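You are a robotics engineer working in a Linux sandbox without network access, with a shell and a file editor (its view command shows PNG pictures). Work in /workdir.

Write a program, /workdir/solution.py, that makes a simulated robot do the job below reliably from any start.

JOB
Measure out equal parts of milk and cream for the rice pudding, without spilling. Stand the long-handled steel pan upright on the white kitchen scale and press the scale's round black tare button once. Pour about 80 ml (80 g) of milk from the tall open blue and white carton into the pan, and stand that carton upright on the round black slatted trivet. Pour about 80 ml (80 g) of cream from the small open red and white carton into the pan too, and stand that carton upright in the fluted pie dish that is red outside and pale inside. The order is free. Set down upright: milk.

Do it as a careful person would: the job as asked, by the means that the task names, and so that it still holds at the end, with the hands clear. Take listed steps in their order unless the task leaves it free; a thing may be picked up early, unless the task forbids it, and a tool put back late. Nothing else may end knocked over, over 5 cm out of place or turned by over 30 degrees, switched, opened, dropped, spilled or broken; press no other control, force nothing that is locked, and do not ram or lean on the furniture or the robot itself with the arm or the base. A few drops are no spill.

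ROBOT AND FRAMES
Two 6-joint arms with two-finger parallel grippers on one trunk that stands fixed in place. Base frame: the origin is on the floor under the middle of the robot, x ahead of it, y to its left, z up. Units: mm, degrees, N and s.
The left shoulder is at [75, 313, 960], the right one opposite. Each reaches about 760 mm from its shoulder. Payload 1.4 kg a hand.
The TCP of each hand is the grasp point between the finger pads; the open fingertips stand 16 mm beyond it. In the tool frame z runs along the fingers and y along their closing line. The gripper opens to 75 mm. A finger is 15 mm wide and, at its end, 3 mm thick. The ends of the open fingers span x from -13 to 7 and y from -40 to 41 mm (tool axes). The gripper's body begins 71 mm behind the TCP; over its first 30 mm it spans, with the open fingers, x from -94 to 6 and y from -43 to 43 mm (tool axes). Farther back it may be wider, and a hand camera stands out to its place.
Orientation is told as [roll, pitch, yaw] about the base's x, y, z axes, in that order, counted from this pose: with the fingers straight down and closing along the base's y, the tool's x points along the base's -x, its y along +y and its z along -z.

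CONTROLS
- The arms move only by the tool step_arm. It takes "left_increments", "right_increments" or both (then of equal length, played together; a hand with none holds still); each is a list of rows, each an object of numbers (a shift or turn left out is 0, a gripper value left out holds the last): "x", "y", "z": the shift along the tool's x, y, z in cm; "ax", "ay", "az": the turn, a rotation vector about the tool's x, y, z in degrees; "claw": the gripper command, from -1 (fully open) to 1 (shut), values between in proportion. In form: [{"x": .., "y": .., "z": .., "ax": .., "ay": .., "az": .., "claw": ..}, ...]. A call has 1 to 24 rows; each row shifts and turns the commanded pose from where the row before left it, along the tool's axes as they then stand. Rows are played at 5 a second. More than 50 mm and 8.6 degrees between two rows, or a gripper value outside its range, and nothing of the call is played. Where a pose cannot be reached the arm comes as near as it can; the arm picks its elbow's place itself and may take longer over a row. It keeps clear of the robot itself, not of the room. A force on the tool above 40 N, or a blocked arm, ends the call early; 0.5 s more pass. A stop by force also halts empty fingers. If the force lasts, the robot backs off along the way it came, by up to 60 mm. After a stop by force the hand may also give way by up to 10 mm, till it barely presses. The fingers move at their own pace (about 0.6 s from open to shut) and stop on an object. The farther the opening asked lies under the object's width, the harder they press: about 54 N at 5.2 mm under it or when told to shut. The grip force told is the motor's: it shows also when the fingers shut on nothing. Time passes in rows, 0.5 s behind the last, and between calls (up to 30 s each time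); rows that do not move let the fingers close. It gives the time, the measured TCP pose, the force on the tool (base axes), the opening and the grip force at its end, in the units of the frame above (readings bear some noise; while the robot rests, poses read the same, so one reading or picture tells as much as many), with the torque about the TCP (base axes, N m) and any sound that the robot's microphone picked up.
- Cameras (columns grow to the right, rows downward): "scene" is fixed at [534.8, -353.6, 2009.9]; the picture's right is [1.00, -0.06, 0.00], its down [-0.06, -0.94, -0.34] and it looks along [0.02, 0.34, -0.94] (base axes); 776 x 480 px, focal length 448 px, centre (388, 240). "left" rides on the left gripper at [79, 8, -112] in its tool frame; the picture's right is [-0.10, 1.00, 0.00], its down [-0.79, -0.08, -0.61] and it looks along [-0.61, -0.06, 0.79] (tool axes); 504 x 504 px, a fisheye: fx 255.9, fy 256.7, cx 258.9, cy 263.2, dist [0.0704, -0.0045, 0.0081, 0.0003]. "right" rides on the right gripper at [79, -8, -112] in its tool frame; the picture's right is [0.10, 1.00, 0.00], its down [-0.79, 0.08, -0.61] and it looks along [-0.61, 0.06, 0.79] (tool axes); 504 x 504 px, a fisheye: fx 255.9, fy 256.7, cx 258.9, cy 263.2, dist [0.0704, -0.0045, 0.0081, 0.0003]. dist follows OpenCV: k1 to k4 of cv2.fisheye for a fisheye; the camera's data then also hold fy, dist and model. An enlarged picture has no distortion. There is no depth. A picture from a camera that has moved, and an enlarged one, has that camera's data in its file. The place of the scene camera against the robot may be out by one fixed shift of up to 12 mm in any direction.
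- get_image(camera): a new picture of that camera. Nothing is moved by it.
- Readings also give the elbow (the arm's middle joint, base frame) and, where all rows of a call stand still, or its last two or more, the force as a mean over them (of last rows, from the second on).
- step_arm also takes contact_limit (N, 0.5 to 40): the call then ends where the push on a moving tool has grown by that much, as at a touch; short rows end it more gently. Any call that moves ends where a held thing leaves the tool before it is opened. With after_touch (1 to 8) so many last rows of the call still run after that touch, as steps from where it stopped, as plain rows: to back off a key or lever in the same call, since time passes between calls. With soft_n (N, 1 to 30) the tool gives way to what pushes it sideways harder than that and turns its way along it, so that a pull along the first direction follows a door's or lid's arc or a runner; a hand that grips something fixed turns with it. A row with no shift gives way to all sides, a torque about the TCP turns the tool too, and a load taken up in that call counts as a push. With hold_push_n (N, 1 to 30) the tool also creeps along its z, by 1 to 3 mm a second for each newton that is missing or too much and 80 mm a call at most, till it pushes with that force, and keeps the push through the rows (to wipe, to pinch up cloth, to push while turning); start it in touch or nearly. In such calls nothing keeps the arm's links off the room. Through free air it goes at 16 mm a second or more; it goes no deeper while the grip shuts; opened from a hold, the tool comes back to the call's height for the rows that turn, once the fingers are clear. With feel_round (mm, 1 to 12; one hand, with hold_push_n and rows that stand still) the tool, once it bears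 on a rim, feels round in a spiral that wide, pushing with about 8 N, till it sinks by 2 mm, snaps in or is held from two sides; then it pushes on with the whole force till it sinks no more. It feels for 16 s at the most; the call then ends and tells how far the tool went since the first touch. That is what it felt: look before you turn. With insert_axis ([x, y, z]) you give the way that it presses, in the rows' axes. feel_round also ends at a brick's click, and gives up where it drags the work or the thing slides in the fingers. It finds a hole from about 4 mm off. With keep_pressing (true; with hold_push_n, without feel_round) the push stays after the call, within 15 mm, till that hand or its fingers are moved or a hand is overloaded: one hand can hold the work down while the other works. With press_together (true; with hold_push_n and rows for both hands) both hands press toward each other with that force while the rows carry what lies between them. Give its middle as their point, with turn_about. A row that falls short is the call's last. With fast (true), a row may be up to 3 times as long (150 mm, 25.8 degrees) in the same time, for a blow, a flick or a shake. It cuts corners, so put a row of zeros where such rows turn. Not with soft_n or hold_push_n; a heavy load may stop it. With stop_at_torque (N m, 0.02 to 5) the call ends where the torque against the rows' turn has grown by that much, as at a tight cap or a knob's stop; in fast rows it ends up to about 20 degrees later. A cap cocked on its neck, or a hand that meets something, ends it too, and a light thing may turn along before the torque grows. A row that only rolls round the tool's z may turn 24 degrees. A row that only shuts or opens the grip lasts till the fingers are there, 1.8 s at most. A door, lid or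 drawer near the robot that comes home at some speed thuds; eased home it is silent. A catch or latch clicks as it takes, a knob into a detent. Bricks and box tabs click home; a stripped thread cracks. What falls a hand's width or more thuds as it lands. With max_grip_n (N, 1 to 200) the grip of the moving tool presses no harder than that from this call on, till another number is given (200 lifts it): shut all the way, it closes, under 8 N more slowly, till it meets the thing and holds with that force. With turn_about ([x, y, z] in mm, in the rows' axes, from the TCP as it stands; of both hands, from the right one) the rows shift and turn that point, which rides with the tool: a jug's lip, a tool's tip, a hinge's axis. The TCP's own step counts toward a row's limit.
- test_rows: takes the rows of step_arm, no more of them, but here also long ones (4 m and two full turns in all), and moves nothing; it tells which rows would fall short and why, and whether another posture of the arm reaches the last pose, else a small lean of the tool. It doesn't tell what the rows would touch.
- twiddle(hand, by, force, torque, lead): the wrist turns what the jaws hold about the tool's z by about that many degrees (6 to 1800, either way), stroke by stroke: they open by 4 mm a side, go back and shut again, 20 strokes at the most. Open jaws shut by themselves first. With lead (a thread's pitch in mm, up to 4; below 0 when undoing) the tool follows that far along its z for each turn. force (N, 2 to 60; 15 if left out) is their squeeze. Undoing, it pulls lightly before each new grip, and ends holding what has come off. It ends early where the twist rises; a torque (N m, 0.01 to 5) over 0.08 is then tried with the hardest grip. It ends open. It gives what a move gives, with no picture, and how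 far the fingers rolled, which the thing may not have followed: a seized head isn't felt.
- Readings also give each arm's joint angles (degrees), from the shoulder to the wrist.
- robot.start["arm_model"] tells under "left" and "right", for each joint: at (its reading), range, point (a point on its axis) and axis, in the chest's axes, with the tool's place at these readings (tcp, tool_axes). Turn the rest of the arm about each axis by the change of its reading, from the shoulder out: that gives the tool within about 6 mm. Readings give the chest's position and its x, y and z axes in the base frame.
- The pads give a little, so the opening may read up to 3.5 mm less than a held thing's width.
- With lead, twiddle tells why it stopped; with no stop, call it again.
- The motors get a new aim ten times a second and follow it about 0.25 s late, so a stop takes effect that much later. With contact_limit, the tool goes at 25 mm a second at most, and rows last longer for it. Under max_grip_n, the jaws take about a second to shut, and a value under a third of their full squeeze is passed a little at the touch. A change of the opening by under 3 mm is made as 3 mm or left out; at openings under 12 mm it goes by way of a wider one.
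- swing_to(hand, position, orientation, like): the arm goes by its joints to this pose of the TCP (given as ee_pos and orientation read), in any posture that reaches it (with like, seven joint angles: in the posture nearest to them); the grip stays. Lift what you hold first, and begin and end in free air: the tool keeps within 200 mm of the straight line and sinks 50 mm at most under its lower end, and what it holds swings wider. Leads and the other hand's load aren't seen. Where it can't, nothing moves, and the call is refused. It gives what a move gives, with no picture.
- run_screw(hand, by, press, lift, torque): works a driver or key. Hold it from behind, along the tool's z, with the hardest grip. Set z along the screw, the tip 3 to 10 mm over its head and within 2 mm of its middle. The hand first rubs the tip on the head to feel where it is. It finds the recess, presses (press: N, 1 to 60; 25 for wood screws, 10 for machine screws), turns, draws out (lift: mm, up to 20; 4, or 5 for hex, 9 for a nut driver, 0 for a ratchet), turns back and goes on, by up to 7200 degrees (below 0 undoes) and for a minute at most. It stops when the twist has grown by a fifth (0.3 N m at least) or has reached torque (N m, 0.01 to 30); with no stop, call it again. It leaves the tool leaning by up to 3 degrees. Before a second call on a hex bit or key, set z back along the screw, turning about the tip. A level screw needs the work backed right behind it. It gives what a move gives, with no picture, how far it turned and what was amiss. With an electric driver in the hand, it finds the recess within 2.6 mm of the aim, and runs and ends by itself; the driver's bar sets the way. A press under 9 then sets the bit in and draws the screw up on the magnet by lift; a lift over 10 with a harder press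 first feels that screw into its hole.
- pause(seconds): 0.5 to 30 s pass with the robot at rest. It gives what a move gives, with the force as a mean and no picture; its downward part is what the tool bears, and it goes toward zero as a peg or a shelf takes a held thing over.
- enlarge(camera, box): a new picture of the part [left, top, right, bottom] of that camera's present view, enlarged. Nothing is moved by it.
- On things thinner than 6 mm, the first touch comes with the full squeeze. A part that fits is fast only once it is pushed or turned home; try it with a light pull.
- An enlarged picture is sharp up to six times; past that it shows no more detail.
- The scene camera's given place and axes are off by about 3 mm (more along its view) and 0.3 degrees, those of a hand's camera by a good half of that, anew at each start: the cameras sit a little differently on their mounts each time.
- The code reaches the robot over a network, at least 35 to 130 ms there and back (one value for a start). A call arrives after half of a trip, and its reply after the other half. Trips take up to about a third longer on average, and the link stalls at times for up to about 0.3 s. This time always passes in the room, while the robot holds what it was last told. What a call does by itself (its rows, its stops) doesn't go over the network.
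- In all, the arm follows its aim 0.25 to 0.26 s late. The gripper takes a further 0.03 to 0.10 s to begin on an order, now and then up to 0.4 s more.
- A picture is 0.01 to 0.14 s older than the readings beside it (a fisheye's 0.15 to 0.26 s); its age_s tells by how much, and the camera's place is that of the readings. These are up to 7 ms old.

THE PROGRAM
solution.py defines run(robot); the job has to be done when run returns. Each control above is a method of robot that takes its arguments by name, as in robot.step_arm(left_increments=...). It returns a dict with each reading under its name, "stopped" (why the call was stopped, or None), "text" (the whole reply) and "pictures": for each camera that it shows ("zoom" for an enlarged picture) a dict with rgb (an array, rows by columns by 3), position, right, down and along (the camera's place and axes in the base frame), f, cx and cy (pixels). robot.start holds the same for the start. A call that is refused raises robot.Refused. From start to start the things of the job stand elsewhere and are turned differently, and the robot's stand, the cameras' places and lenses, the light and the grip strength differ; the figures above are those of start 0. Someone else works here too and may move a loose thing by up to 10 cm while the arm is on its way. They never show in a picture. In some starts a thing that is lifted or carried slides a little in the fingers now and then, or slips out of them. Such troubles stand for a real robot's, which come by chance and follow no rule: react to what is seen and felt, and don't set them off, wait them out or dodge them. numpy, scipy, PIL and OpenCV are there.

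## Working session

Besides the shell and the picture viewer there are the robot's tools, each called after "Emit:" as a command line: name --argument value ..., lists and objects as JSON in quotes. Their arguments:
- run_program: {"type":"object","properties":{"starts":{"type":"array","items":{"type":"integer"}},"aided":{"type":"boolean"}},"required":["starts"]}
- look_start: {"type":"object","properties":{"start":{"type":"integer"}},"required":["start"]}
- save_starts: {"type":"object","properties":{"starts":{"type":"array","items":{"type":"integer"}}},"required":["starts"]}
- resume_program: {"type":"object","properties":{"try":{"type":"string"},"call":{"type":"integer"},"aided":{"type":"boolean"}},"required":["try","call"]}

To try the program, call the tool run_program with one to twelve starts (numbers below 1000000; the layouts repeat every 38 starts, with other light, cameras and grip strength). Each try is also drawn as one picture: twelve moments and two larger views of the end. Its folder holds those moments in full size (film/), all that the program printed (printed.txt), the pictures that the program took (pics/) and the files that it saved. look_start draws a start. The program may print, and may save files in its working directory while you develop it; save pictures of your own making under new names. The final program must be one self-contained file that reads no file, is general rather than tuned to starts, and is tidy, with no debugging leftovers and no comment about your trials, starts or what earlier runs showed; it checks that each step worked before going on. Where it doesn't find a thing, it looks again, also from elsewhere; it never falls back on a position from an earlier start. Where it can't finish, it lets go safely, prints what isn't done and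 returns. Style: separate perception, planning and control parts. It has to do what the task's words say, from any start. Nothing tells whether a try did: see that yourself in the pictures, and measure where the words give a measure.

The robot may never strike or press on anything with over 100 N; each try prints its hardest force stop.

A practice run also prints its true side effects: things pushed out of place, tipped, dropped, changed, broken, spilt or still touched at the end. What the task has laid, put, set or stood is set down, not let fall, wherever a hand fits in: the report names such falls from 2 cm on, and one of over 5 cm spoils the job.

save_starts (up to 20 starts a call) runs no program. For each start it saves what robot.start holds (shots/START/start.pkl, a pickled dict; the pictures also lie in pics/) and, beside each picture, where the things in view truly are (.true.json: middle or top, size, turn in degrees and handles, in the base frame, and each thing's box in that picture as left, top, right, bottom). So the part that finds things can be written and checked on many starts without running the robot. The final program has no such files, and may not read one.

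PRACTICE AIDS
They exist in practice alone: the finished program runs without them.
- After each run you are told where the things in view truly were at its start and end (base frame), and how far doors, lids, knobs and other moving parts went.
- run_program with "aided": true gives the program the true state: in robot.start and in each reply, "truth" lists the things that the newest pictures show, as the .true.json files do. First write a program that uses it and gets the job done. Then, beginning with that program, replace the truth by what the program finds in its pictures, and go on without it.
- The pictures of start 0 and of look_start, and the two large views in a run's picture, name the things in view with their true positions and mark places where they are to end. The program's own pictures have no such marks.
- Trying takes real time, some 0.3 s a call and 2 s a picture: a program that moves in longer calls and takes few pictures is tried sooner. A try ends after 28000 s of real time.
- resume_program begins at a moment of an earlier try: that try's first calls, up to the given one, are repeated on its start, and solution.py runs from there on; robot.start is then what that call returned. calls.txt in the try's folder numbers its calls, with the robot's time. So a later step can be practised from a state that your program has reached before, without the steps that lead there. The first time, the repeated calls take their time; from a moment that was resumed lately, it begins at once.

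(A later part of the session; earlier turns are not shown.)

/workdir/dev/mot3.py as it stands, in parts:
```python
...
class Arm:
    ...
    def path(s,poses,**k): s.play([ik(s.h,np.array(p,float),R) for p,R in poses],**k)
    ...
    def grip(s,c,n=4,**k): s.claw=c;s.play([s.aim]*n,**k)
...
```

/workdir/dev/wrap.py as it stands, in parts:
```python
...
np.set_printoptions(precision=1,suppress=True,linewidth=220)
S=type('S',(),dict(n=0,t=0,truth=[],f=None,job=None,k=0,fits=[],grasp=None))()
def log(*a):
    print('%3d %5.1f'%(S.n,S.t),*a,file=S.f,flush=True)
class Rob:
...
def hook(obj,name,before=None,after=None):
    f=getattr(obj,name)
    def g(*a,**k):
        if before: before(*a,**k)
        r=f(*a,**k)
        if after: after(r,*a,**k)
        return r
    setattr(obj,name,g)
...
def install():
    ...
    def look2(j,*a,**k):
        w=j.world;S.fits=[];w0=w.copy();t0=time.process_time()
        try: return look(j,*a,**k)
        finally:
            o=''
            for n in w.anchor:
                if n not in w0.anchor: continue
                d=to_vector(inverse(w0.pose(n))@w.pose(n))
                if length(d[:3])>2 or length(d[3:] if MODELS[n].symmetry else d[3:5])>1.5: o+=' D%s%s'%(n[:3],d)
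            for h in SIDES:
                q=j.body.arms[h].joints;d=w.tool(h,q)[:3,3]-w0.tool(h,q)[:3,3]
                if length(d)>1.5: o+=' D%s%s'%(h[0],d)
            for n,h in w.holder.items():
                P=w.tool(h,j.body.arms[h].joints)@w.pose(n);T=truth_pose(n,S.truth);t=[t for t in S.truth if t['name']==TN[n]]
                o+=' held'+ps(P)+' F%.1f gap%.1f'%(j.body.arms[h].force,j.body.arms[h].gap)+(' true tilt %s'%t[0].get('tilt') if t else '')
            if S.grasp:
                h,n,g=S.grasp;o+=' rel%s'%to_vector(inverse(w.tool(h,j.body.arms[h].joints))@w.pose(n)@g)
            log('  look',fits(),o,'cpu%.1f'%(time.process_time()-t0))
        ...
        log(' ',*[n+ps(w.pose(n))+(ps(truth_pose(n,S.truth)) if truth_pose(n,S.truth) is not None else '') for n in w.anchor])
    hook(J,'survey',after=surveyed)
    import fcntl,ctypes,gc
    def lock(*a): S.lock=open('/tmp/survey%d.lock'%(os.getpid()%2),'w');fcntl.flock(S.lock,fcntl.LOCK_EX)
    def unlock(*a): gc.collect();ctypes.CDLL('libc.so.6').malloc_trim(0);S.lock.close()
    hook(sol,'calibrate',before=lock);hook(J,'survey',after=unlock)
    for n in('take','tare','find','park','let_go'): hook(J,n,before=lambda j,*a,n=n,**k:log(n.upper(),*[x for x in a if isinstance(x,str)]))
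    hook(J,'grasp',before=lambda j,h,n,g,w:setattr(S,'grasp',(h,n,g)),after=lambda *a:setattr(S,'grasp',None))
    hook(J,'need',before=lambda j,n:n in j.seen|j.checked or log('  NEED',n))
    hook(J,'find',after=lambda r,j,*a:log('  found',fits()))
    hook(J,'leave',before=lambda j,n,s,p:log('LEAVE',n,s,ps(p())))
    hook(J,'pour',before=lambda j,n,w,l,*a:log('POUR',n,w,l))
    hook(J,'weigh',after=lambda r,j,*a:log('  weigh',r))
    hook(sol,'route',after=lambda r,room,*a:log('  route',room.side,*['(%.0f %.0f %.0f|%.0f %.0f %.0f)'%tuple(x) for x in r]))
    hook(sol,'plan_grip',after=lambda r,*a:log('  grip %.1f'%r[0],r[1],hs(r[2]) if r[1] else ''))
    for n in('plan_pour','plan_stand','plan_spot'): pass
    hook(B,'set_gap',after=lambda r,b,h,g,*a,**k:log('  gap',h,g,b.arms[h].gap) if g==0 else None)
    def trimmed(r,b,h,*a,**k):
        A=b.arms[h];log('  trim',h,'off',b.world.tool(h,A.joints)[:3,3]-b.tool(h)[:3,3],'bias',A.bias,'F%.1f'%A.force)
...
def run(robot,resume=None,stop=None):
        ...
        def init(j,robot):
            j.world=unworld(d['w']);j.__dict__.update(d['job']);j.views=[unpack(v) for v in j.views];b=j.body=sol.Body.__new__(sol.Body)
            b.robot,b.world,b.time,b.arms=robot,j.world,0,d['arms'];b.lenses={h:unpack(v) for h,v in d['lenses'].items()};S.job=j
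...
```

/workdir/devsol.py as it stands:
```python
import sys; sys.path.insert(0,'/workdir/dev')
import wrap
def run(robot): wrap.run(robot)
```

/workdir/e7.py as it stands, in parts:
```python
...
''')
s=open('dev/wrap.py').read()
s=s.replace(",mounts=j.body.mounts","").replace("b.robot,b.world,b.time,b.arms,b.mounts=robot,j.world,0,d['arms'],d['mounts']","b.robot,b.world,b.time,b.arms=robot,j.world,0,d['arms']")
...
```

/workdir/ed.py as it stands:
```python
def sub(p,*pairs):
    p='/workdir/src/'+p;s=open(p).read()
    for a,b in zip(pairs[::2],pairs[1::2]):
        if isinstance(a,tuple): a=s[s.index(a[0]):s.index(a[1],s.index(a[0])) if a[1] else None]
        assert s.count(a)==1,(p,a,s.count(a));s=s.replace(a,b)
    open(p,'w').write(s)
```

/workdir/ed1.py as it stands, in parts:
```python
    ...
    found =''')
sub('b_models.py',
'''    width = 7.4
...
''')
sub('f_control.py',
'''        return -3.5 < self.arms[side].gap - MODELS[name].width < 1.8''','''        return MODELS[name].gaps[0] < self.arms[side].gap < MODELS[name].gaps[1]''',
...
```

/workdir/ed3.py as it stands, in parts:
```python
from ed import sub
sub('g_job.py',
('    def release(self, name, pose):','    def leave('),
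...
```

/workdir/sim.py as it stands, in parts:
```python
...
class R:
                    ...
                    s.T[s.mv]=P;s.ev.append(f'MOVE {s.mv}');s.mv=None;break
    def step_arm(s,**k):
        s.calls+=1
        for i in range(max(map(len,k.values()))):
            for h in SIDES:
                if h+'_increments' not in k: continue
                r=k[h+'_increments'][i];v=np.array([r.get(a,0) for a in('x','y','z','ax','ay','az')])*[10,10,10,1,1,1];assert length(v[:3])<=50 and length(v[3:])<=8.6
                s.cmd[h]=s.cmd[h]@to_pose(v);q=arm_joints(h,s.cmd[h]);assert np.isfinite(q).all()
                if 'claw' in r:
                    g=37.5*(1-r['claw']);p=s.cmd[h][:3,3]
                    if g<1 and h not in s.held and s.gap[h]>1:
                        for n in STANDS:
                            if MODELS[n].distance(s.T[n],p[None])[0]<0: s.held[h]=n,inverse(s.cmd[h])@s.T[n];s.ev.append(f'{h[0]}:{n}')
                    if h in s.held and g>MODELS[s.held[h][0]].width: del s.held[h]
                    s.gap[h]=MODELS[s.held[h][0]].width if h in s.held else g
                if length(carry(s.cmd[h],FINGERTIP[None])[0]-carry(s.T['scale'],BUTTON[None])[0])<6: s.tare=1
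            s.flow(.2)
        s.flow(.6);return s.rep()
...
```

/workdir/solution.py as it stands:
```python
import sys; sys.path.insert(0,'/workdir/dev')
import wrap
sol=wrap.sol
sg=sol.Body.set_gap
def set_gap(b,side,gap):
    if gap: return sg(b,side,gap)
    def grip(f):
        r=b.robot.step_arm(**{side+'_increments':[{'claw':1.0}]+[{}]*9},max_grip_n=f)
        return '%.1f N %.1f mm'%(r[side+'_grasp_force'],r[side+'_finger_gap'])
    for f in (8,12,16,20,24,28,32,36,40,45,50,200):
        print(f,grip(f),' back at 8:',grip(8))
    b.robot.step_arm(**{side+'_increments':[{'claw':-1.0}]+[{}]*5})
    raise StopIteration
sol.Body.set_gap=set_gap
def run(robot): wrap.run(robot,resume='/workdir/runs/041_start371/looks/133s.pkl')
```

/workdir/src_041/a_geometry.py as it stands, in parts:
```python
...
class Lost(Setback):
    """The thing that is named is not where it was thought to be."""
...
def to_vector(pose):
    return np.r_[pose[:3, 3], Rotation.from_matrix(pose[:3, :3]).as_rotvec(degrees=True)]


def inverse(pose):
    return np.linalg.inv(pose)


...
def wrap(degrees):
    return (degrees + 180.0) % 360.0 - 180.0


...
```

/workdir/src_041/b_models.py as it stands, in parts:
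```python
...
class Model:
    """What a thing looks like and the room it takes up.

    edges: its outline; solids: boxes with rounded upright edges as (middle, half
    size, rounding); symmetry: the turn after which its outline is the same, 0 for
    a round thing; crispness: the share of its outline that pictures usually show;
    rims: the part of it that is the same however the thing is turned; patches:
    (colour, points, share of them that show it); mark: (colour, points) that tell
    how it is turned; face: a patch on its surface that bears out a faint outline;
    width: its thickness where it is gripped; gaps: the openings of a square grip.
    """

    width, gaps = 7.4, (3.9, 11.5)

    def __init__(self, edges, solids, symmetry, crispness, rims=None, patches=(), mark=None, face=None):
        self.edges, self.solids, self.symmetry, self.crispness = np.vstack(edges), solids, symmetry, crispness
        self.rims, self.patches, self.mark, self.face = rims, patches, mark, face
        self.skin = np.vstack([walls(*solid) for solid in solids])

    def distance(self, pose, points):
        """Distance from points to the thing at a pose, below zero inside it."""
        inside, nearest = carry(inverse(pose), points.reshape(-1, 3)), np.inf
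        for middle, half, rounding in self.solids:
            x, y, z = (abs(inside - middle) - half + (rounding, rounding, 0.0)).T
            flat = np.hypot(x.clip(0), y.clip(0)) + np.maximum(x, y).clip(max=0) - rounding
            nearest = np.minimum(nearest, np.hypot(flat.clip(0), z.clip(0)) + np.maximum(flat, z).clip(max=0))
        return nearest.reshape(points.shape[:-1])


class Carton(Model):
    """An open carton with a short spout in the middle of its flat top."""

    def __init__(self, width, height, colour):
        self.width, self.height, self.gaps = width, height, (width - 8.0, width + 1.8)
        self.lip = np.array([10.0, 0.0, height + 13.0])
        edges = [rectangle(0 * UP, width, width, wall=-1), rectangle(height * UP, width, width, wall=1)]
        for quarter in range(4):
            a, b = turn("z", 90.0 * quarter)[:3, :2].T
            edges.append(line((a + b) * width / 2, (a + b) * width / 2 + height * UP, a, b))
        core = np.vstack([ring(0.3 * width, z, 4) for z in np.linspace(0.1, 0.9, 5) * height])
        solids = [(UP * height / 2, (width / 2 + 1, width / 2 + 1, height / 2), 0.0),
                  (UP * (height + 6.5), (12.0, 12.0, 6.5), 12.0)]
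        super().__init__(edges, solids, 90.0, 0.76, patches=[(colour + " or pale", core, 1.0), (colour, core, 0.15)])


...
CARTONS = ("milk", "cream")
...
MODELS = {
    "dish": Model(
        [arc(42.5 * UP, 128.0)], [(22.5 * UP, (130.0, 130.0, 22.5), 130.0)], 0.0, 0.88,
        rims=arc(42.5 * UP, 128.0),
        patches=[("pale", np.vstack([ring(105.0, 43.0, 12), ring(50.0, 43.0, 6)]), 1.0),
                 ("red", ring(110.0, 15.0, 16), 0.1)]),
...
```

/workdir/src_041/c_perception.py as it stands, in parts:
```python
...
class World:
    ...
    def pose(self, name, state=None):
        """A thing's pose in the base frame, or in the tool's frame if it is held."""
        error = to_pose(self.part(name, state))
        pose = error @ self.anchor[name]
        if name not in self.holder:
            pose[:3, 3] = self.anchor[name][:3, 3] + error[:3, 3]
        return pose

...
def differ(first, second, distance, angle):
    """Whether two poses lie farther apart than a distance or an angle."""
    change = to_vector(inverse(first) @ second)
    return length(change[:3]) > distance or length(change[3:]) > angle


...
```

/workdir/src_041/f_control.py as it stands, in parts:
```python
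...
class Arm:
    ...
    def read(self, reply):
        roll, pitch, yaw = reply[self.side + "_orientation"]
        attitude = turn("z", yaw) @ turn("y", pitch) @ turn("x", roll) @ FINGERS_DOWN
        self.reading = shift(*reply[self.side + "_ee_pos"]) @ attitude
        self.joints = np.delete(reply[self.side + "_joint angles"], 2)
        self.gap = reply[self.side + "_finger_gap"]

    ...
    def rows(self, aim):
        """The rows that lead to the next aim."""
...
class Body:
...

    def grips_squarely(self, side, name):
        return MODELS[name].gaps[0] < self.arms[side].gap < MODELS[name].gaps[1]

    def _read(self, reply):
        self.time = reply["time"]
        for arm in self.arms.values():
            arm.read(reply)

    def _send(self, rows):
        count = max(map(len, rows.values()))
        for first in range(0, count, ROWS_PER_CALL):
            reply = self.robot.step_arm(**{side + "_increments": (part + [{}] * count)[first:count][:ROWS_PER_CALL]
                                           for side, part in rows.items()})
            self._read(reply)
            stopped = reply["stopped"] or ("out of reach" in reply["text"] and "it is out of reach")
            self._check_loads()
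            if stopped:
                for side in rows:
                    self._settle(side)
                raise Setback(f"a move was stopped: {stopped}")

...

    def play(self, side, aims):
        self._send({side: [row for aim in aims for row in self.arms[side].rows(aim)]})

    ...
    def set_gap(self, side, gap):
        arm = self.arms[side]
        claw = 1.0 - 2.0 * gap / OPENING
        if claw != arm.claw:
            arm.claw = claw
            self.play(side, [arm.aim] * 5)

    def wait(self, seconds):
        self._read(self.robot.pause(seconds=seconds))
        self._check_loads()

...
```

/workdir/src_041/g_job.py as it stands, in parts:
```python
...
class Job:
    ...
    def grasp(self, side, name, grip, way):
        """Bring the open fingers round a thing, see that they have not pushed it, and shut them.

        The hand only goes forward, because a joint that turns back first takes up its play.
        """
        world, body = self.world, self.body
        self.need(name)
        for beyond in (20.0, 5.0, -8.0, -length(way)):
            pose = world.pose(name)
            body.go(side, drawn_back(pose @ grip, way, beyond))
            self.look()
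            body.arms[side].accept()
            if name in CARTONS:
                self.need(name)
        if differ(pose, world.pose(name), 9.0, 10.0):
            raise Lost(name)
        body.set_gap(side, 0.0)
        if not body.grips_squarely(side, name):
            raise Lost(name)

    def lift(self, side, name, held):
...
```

```bash
cd /workdir; python3 - <<'E'
from ed import sub
sub('b_models.py','(width - 8.0, width + 1.8)','(width - 6.0, width + 2.5)',
'''    width: its thickness where it is gripped; gaps: the openings of a square grip.
    """

    width, gaps = 7.4, (3.9, 11.5)
''','''    width: its thickness where it is gripped; gaps: the openings of a square grip;
    squeeze: the greatest force of that grip.
    """

    width, gaps, squeeze = 7.4, (3.9, 11.5), 200.0
''',
'''    """An open carton with a short spout in the middle of its flat top."""
''','''    """An open carton with a short spout in the middle of its flat top; a hard grip would crush it."""

    squeeze = 30.0
''')
sub('f_control.py','''    def grips_squarely(self, side, name):
        return MODELS[name].gaps[0] < self.arms[side].gap < MODELS[name].gaps[1]

''','',
'''    def _send(self, rows):''','''    def _send(self, rows, **options):''',
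'''                                           for side, part in rows.items()})
            self._read(reply)''','''                                           for side, part in rows.items()}, **options)
            self._read(reply)''',
'''    def play(self, side, aims):
        self._send({side: [row for aim in aims for row in self.arms[side].rows(aim)]})''','''    def play(self, side, aims, **options):
        self._send({side: [row for aim in aims for row in self.arms[side].rows(aim)]}, **options)''',
'''    def wait(self, seconds):''','''    def grip(self, side, name):
        """Shut the fingers as hard as a thing bears; tells whether they hold it squarely."""
        arm, model = self.arms[side], MODELS[name]
        arm.claw = 1.0
        self.play(side, [arm.aim] * 7, max_grip_n=model.squeeze)
        return model.gaps[0] < arm.gap < model.gaps[1]

    def wait(self, seconds):''')
sub('g_job.py','''        if differ(pose, world.pose(name), 9.0, 10.0):
            raise Lost(name)
        body.set_gap(side, 0.0)
        if not body.grips_squarely(side, name):
            raise Lost(name)
''','''        if differ(pose, world.pose(name), 9.0, 10.0) or not body.grip(side, name):
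            raise Lost(name)
''')
s=open('dev/wrap.py').read()
s=s.replace("    def trimmed(","    hook(B,'grip',after=lambda r,b,h,n:log('  gap',h,S.last[h+'_grasp_force'],b.arms[h].gap))\n    def trimmed(")
s=s.replace("+' F%.1f gap%.1f'%(j.body.arms[h].force,j.body.arms[h].gap)","+' F%.1f gap%.1f G%.0f'%(j.body.arms[h].force,j.body.arms[h].gap,S.last.get(h+'_grasp_force',-1))+(' slid%s'%to_vector(w.pose(n)@inverse(S.held0)) if n in CARTONS else '')")
s=s.replace("    hook(J,'need',","    hook(J,'lift',before=lambda j,h,n,held:setattr(S,'held0',held))\n    hook(J,'need',")
s=s.replace("grasp=None))()","grasp=None,held0=np.eye(4)))()")
s=s.replace("j.__dict__.update(d['job']);","j.tried_grips=[];j.__dict__.update(d['job']);")
open('dev/wrap.py','w').write(s)
s=open('sim.py').read()
s=s.replace("def step_arm(s,**k):","def step_arm(s,max_grip_n=0,**k):");open('sim.py','w').write(s)
E
./build.sh; awk 'length>124' src/*.py; ./rs.sh 041_start371 133; grep '!!!\|STOPPED\|NEED' runs/041_start*/log.txt | cut -c1-150; W=200 ./lg.sh 041_start378 335 470 | grep -v ' route \|weigh\| go '
```

```text
runs/041_start346/log.txt:485 532.2   NEED cream
runs/041_start347/log.txt:470 542.9   NEED cream
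runs/041_start350/log.txt:480 519.1   NEED cream
runs/041_start356/log.txt: 63  97.4 STOPPED stopped in row 7 (right hand): the held thing left the tool; the commanded pose is now the measured one ti
runs/041_start356/log.txt: 64  98.2 !!! Lost pan
runs/041_start356/log.txt: 71 104.4 !!! Lost pan
runs/041_start358/log.txt: 60 100.0 !!! Lost pan
runs/041_start365/log.txt:184 254.5 !!! Setback the milk has slid in the fingers
runs/041_start368/log.txt:494 532.2   NEED cream
runs/041_start376/log.txt:478 546.4   NEED cream
runs/041_start378/log.txt:369 431.9 !!! Lost cream
runs/041_start378/log.txt:634 726.7   NEED cream
336 391.6 look dis 117:109 mil 26:64/65/64/75/75/75/75 cre 111:104 sca 96:91 pan 72:113 tri 4:132 rel[-2.5 1.3 79.8 -0.9 -0.8 -0.2]
340 396.1 look dis 116:108 mil 31:68/68/71 cre 111:97 sca 82:87 pan 66:108 tri 0:0 rel[-0.1 0.7 64.1 -0.2 0.2 -0.2]
344 400.2 look dis 114:108 mil 30:56/55/50 cre 111:102 sca 72:76/81/49/36/84/22/30 pan 66:92 tri 2:0 rel[0.5 0.6 50.6 -0.1 0 0.2]
348 406.8 look dis 97:106 mil 26:22/30/17 cre 83:110 sca 31:63 pan 54:88 tri 0:0 rel[0.8 -1.1 0.4 0.1 -0 0.2]
353 412.9 bear left off [1.3 -2.5 4.1] F1.8
357 418.6 trim left off [0.8 -1.7 4.6] bias [0.1 -0.1 0.8 -0.7 0.1 -0 ] F-0.1
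360 419.7 look PRI 0:100 dis 110:109 mil 0:0 sca 33:45 pan 35:82 tri 0:0 Dcre[1.5 -1.6 -46.5 -0.1 -1 -0.3] held[339 -190 901|14 l1.0] F-0.1 gap51.1
362 423.1 bear left off [-0.2 -2.6 5 ] F0.0
367 427.1 settle cream True [1.6 1.1 -2.5 1 -2 -0.2]
369 431.9 !!! Lost cream
369 431.9 FIND cream
372 432.9 look dis 122:109 mil 6:44 cre 114:104 sca 69:94 pan 71:109 tri 8:0 
376 437.8 look dis 118:108 mil 12:49 cre 125:94 sca 23:104 pan 46:117 tri 14:125 
380 442.6 look dis 128:109 mil 10:41 cre 105:103 sca 45:100 pan 65:113 tri 4:121 
380 442.6 found cre 231:93/97/98/97
380 442.6 TAKE cream
380 442.6 grip inf None 
380 442.6 grip 0.0 left (0 4 78|-90 22 0)
380 442.6 PARK right
384 453.1 look dis 122:109 mil 13:27 cre 121:101 sca 76:98 pan 69:109 tri 12:6 
388 456.7 look dis 121:108 mil 32:90 cre 117:100 sca 106:92 pan 78:119 tri 8:47 Dmil[-1.5 -1.8 0 0 -0 -0.1]
392 460.0 look dis 120:109 mil 35:77/92/74/79/88/88/88 cre 116:81 sca 98:93 pan 77:103 tri 6:102 Dmil[0.6 -12.5 0 -0 0 -4.3] rel[-3.4 -0.6 79.9 -0.1 -0.2 0.1]
396 464.4 look dis 118:109 mil 28:73/79/73 cre 116:99 sca 88:87 pan 64:105 tri 0:0 rel[-1.1 -0.7 64.6 -0.5 -0.4 -0.1]
400 468.4 look dis 117:108 mil 30:76/74/70 cre 116:97 sca 77:71/72/69/76/9/27/40 pan 68:101 tri 4:34 rel[0 -0.1 50.1 -0.3 0.2 -0 ]
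404 475.1 look dis 96:104 mil 29:28/32/26 cre 84:90 sca 29:75 pan 54:97 tri 2:126 rel[0.7 1.3 2.4 -0.2 0.3 -0.4]
409 481.4 bear left off [1.2 -1.4 1.9] F1.8
412 485.6 trim left off [0 -0.4 -0.2] bias [-0 0.1 0.6 -0.4 0.1 -0.2] F1.8
415 486.6 look PRI 0:100 dis 112:108 mil 3:0 sca 23:51 pan 37:88 tri 0:0 held[335 -190 943|16 l0.3] F1.8 gap51.9
415 486.6 POUR cream [252 149.9 66 ] 116.0
419 491.6 look PRI 0:100 dis 120:105 mil 26:94 sca 34:82 pan 66:125 tri 8:31 Dmil[1.6 2.5 -0 -0 0 3.2] held[335 -191 943|15 l0.2] F1.8 gap51.9
423 496.5 look PRI 0:100 dis 47:113 mil 48:91 sca 76:100 pan 115:102 tri 10:43 held[335 -190 943|15 l0.2] F1.8 gap51.9
428 505.4 look PRI 0:100 dis 0:0 mil 48:95 sca 141:96 pan 194:110 tri 10:46 Dcre[0.4 0.1 -3.5 0.2 -0.5 0.5] Dl[-0.2 -1.2 2.6] held[406 41 962|29 l0.8] F1.8 gap51.9
432 510.1 look PRI 0:100 dis 0:0 mil 30:81 sca 151:98 pan 150:100 tri 6:50 held[509 125 956|39 l1.1] F1.8 gap51.9
436 514.1 look PRI 0:100 dis 0:0 mil 16:78 sca 113:85 pan 197:109 tri 6:56 held[583 124 957|42 l0.9] F1.8 gap51.9
439 521.4 trim left off [-0.6 0.4 -0.7] bias [-0 -0.3 1.2 -0.5 0.3 -0.1] F2.1
442 522.5 look PRI 0:100 dis 0:0 mil 24:67/64/66/65/62 sca 148:83 pan 188:101 tri 10:51 held[580 122 1013|31 l48.0] F2.1 gap51.9
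```

Emit:
resume_program --try "041_start371" --call 133

```text
start 371: the program ran to its end; ended at 568 s after 375 calls; force stops 0; side effects: none; picture: runs/043_start371/film.png
truly, at the start (base frame, mm): milk pan middle [424.0, 227.0, 949.0], turned 85.0 degrees; kitchen scale pan top [588.0, -70.0, 918.0], turned -90.0 degrees; kitchen scale tare button middle [484.0, -125.0, 919.0], slid to -0.0 (shut 0.0, open 2.0); milk carton middle [603.0, 117.0, 1016.0], turned 175.0 degrees; trivet middle [615.0, 280.0, 909.0], turned -90.0 degrees; heavy cream carton middle [407.0, -275.0, 966.0], turned 145.0 degrees; pie dish middle [655.0, -340.0, 922.0], turned 178.0 degrees; dish cupboard drawer middle [596.0, -326.0, 779.0], slid to -0.0 (shut 0.0, open 465.0); lid middle [450.0, 600.0, 905.0], turned -90.0 degrees; cinnamon sugar jar middle [694.0, 420.0, 981.0], turned -90.0 degrees; kitchen scale middle [570.0, -70.0, 909.0], turned -90.0 degrees; right pantry cupboard door middle [401.0, 148.0, 510.0], turned to 0.0 degrees (shut 0.0, open 108.0); salt shaker middle [666.0, 556.0, 935.0], turned -90.0 degrees
truly, at the end (base frame, mm): milk pan middle [664.0, -76.0, 967.0], turned -1.0 degrees; kitchen scale tare button middle [484.0, -125.0, 919.0], slid to -0.0 (shut 0.0, open 2.0); milk carton middle [616.0, 287.0, 1034.0], turned 140.0 degrees; trivet middle [615.0, 280.0, 909.0], turned -90.0 degrees; heavy cream carton middle [617.0, -333.0, 973.0], turned 161.0 degrees; pie dish middle [655.0, -340.0, 922.0], turned 178.0 degrees; kitchen scale middle [570.0, -70.0, 909.0], turned -90.0 degrees
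truly, parts that move: kitchen scale tare button slides from 0 (shut) to 2 (open) mm: -0 at the start, -0 to -0 on the way, -0 at the end; dish cupboard drawer slides from 0 (shut) to 465 (open) mm: -0 at the start, -0 to -0 on the way, -0 at the end; right pantry cupboard door turns from 0 (shut) to 108 (open) degrees: 0 at the start, 0 to 0 on the way, 0 at the end; slow cooker dial turns from 0 (shut) to 180 (open) degrees: 0 at the start, 0 to 0 on the way, 0 at the end
Done: 81 g of milk and 79 g of cream are in the pan.
```

```bash
cd /workdir; ls -l --time-style=full-iso runs/043_start371/solution.py runs/043_start371/log.txt runs/043_start371/looks/{137,2*,4*}.pkl sol.py 2>/dev/null | awk '{print $7,$9}' | sort | sed -n '1,4p;$p' ; uptime; ps aux --sort=-%cpu | head -5 | cut -c1-200; grep ' gap \|settle\|POUR' runs/043_start371/log.txt; grep -o 'held\[.*' runs/043_start371/log.txt | cut -c1-130
```

```text
13:22:39.764812587 sol.py
13:23:21.176870253 runs/043_start371/solution.py
13:23:41.954154015 runs/043_start371/looks/137.pkl
13:27:03.111929035 runs/043_start371/looks/201z.pkl
14:03:27.636902055 runs/043_start371/log.txt
 14:06:38 up 19:43,  0 users,  load average: 1.09, 0.52, 0.20
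USER       PID %CPU %MEM    VSZ   RSS TTY      STAT START   TIME COMMAND
root     14596  0.9  0.0      0     0 ?        I    10:36   2:00 [kdamond.0]
root     16407  0.8  0.0      0     0 ?        I    14:01   0:02 [kworker/0:1-events]
root         1  0.6  0.3  67344 15068 ?        S<Ll Dec25   7:40 /process_api --firecracker-init --addr 0.0.0.0:2024 --max-ws-buffer-size 32768 --block-local-connections --log-vsock-port 5002 --contro
163 235.5   gap left 27.7 67.1
174 244.4 POUR milk [276.  164.9  66. ] 123.0
312 352.6   settle milk True [ 0.3 -0.4  0.4  0.1  0.3  0. ]
350 409.4   gap right 28.8 54.6
361 418.4 POUR cream [324. 150.  66.] 116.0
478 531.8   settle cream True [ 1.5 -0.9 -0.3 -0.6  1.3  0.3]
held[613 115 949|85 l0.2] F1.6 gap67.1 G-1 slid[-0.  -0.   0.   0.1  0.  -0. ] cpu0.8
held[614 115 950|85 l0.2] F1.6 gap67.1 G-1 slid[-0.  -0.   0.1  0.1  0.1 -0. ] cpu1.0
held[582 71 951|81 l0.2] F1.6 gap67.1 G-1 slid[-0.  -0.   0.1  0.1  0.1 -0. ] cpu1.1
held[575 142 976|73 l48.6] F1.9 gap67.1 G-1 slid[-0.   0.1  0.1  0.1  0.1 -0.1] cpu0.8
held[582 71 952|81 l0.2] F1.1 gap67.0 G-1 slid[-0.1  0.1  0.2  0.1  0.2 -0.1] cpu1.3
held[628 283 951|51 l0.9] F1.1 gap67.0 G-1 slid[-0.  -0.   0.3  0.1  0.3 -0. ] cpu1.6
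held[628 285 938|51 l0.6] F0.9 gap67.0 G-1 slid[-0.   0.   0.3 -0.1  0.2 -0.1] cpu1.5
held[415 -275 944|57 l0.4] F2.3 gap54.6 G-1 slid[ 0.   0.  -0.  -0.   0.1 -0. ] cpu0.9
held[415 -275 944|57 l0.2] F2.3 gap54.6 G-1 slid[ 0.1  0.  -0.1 -0.1  0.1 -0.1] cpu1.0
held[415 -275 944|58 l0.2] F2.3 gap54.6 G-1 slid[ 0.1  0.  -0.2 -0.1  0.  -0.1] cpu1.0
held[431 -170 957|77 l0.1] F2.3 gap54.6 G-1 slid[ 0.2  0.  -0.2 -0.2  0.2 -0.1] cpu1.0
held[478 19 967|114 l0.7] F2.3 gap54.6 G-1 slid[ 0.2  0.  -0.1 -0.2  0.3 -0.1] cpu1.0
held[484 14 1015|104 l47.9] F2.2 gap54.6 G-1 slid[ 0.2  0.  -0.2 -0.3  0.1 -0.2] cpu1.1
held[480 15 961|114 l0.5] F1.2 gap54.5 G-1 slid[ 0.4 -0.  -0.3 -0.3  0.3 -0.1] cpu1.0
held[448 -97 966|102 l0.5] F1.2 gap54.5 G-1 slid[ 0.4 -0.  -0.4 -0.3  0.3 -0.2] cpu1.1
held[567 -244 977|88 l0.3] F1.2 gap54.5 G-1 slid[ 0.5 -0.  -0.4 -0.3  0.4 -0.2] cpu0.7
held[635 -326 969|75 l0.2] F1.2 gap54.5 G-1 slid[ 0.5  0.  -0.4 -0.4  0.3 -0.2] cpu0.7
held[635 -331 926|74 l0.3] F1.6 gap54.5 G-1 slid[ 0.5  0.  -0.4 -0.4  0.3 -0.2] cpu0.8
```

```bash
cd /workdir; python3 - <<'E'
import glob,os
for run in ('043_start371','041_start371','041_start376'):
    L=sorted((int(f.split('/')[-1][:3]),os.path.getmtime(f)) for f in glob.glob(f'runs/{run}/looks/*.pkl'))
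    t0=L[0][1];out=[];last=-99
    for n,t in L:
        if n-last>=20: out.append('%d:%.1f'%(n,(t-t0)/60));last=n
    print(run,' '.join(out),'end %.1f'%((L[-1][1]-t0)/60))
    print('  biggest gaps',sorted([(round(b[1]-a[1]),a[0],b[0]) for a,b in zip(L,L[1:])])[-8:])
E
```

```text
043_start371 133:0.0 154:1.1 174:2.1 195:3.4 215:4.1 235:4.9 255:7.5 275:13.0 298:17.5 321:18.8 341:20.1 361:21.0 383:22.6 403:23.5 423:27.4 444:35.3 464:37.6 487:38.7 508:40.0 end 40.0
  biggest gaps [(44, 425, 427), (45, 435, 437), (47, 439, 441), (48, 437, 439), (66, 283, 286), (75, 444, 452), (86, 286, 294), (98, 441, 444)]
041_start371 0:0.0 23:1.5 44:4.7 68:6.5 95:9.0 116:10.1 137:11.2 158:12.0 178:13.0 199:14.0 219:14.8 239:15.7 259:20.0 279:25.0 302:29.3 323:31.1 344:32.4 364:33.4 385:35.5 405:36.8 425:41.3 446:48.1 466:50.4 489:51.8 end 52.8
  biggest gaps [(44, 369, 373), (45, 302, 310), (53, 429, 431), (65, 446, 454), (72, 281, 284), (72, 443, 446), (76, 31, 36), (97, 284, 292)]
041_start376 0:0.0 23:1.6 44:5.5 68:6.8 90:8.9 113:10.1 136:11.0 158:12.0 179:13.0 200:14.2 220:15.1 240:16.2 260:20.3 281:26.5 307:29.5 328:31.0 348:31.7 369:33.4 389:34.6 409:37.6 429:43.7 452:48.4 474:49.6 end 50.6
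  biggest gaps [(42, 299, 307), (42, 425, 427), (65, 278, 281), (69, 436, 444), (70, 31, 36), (80, 281, 289), (86, 433, 436), (104, 31, 31)]
```

```bash
cd /workdir; cp devsol.py solution.py; rm -rf src_044; cp -r src src_044
```

```text
(no output)
```

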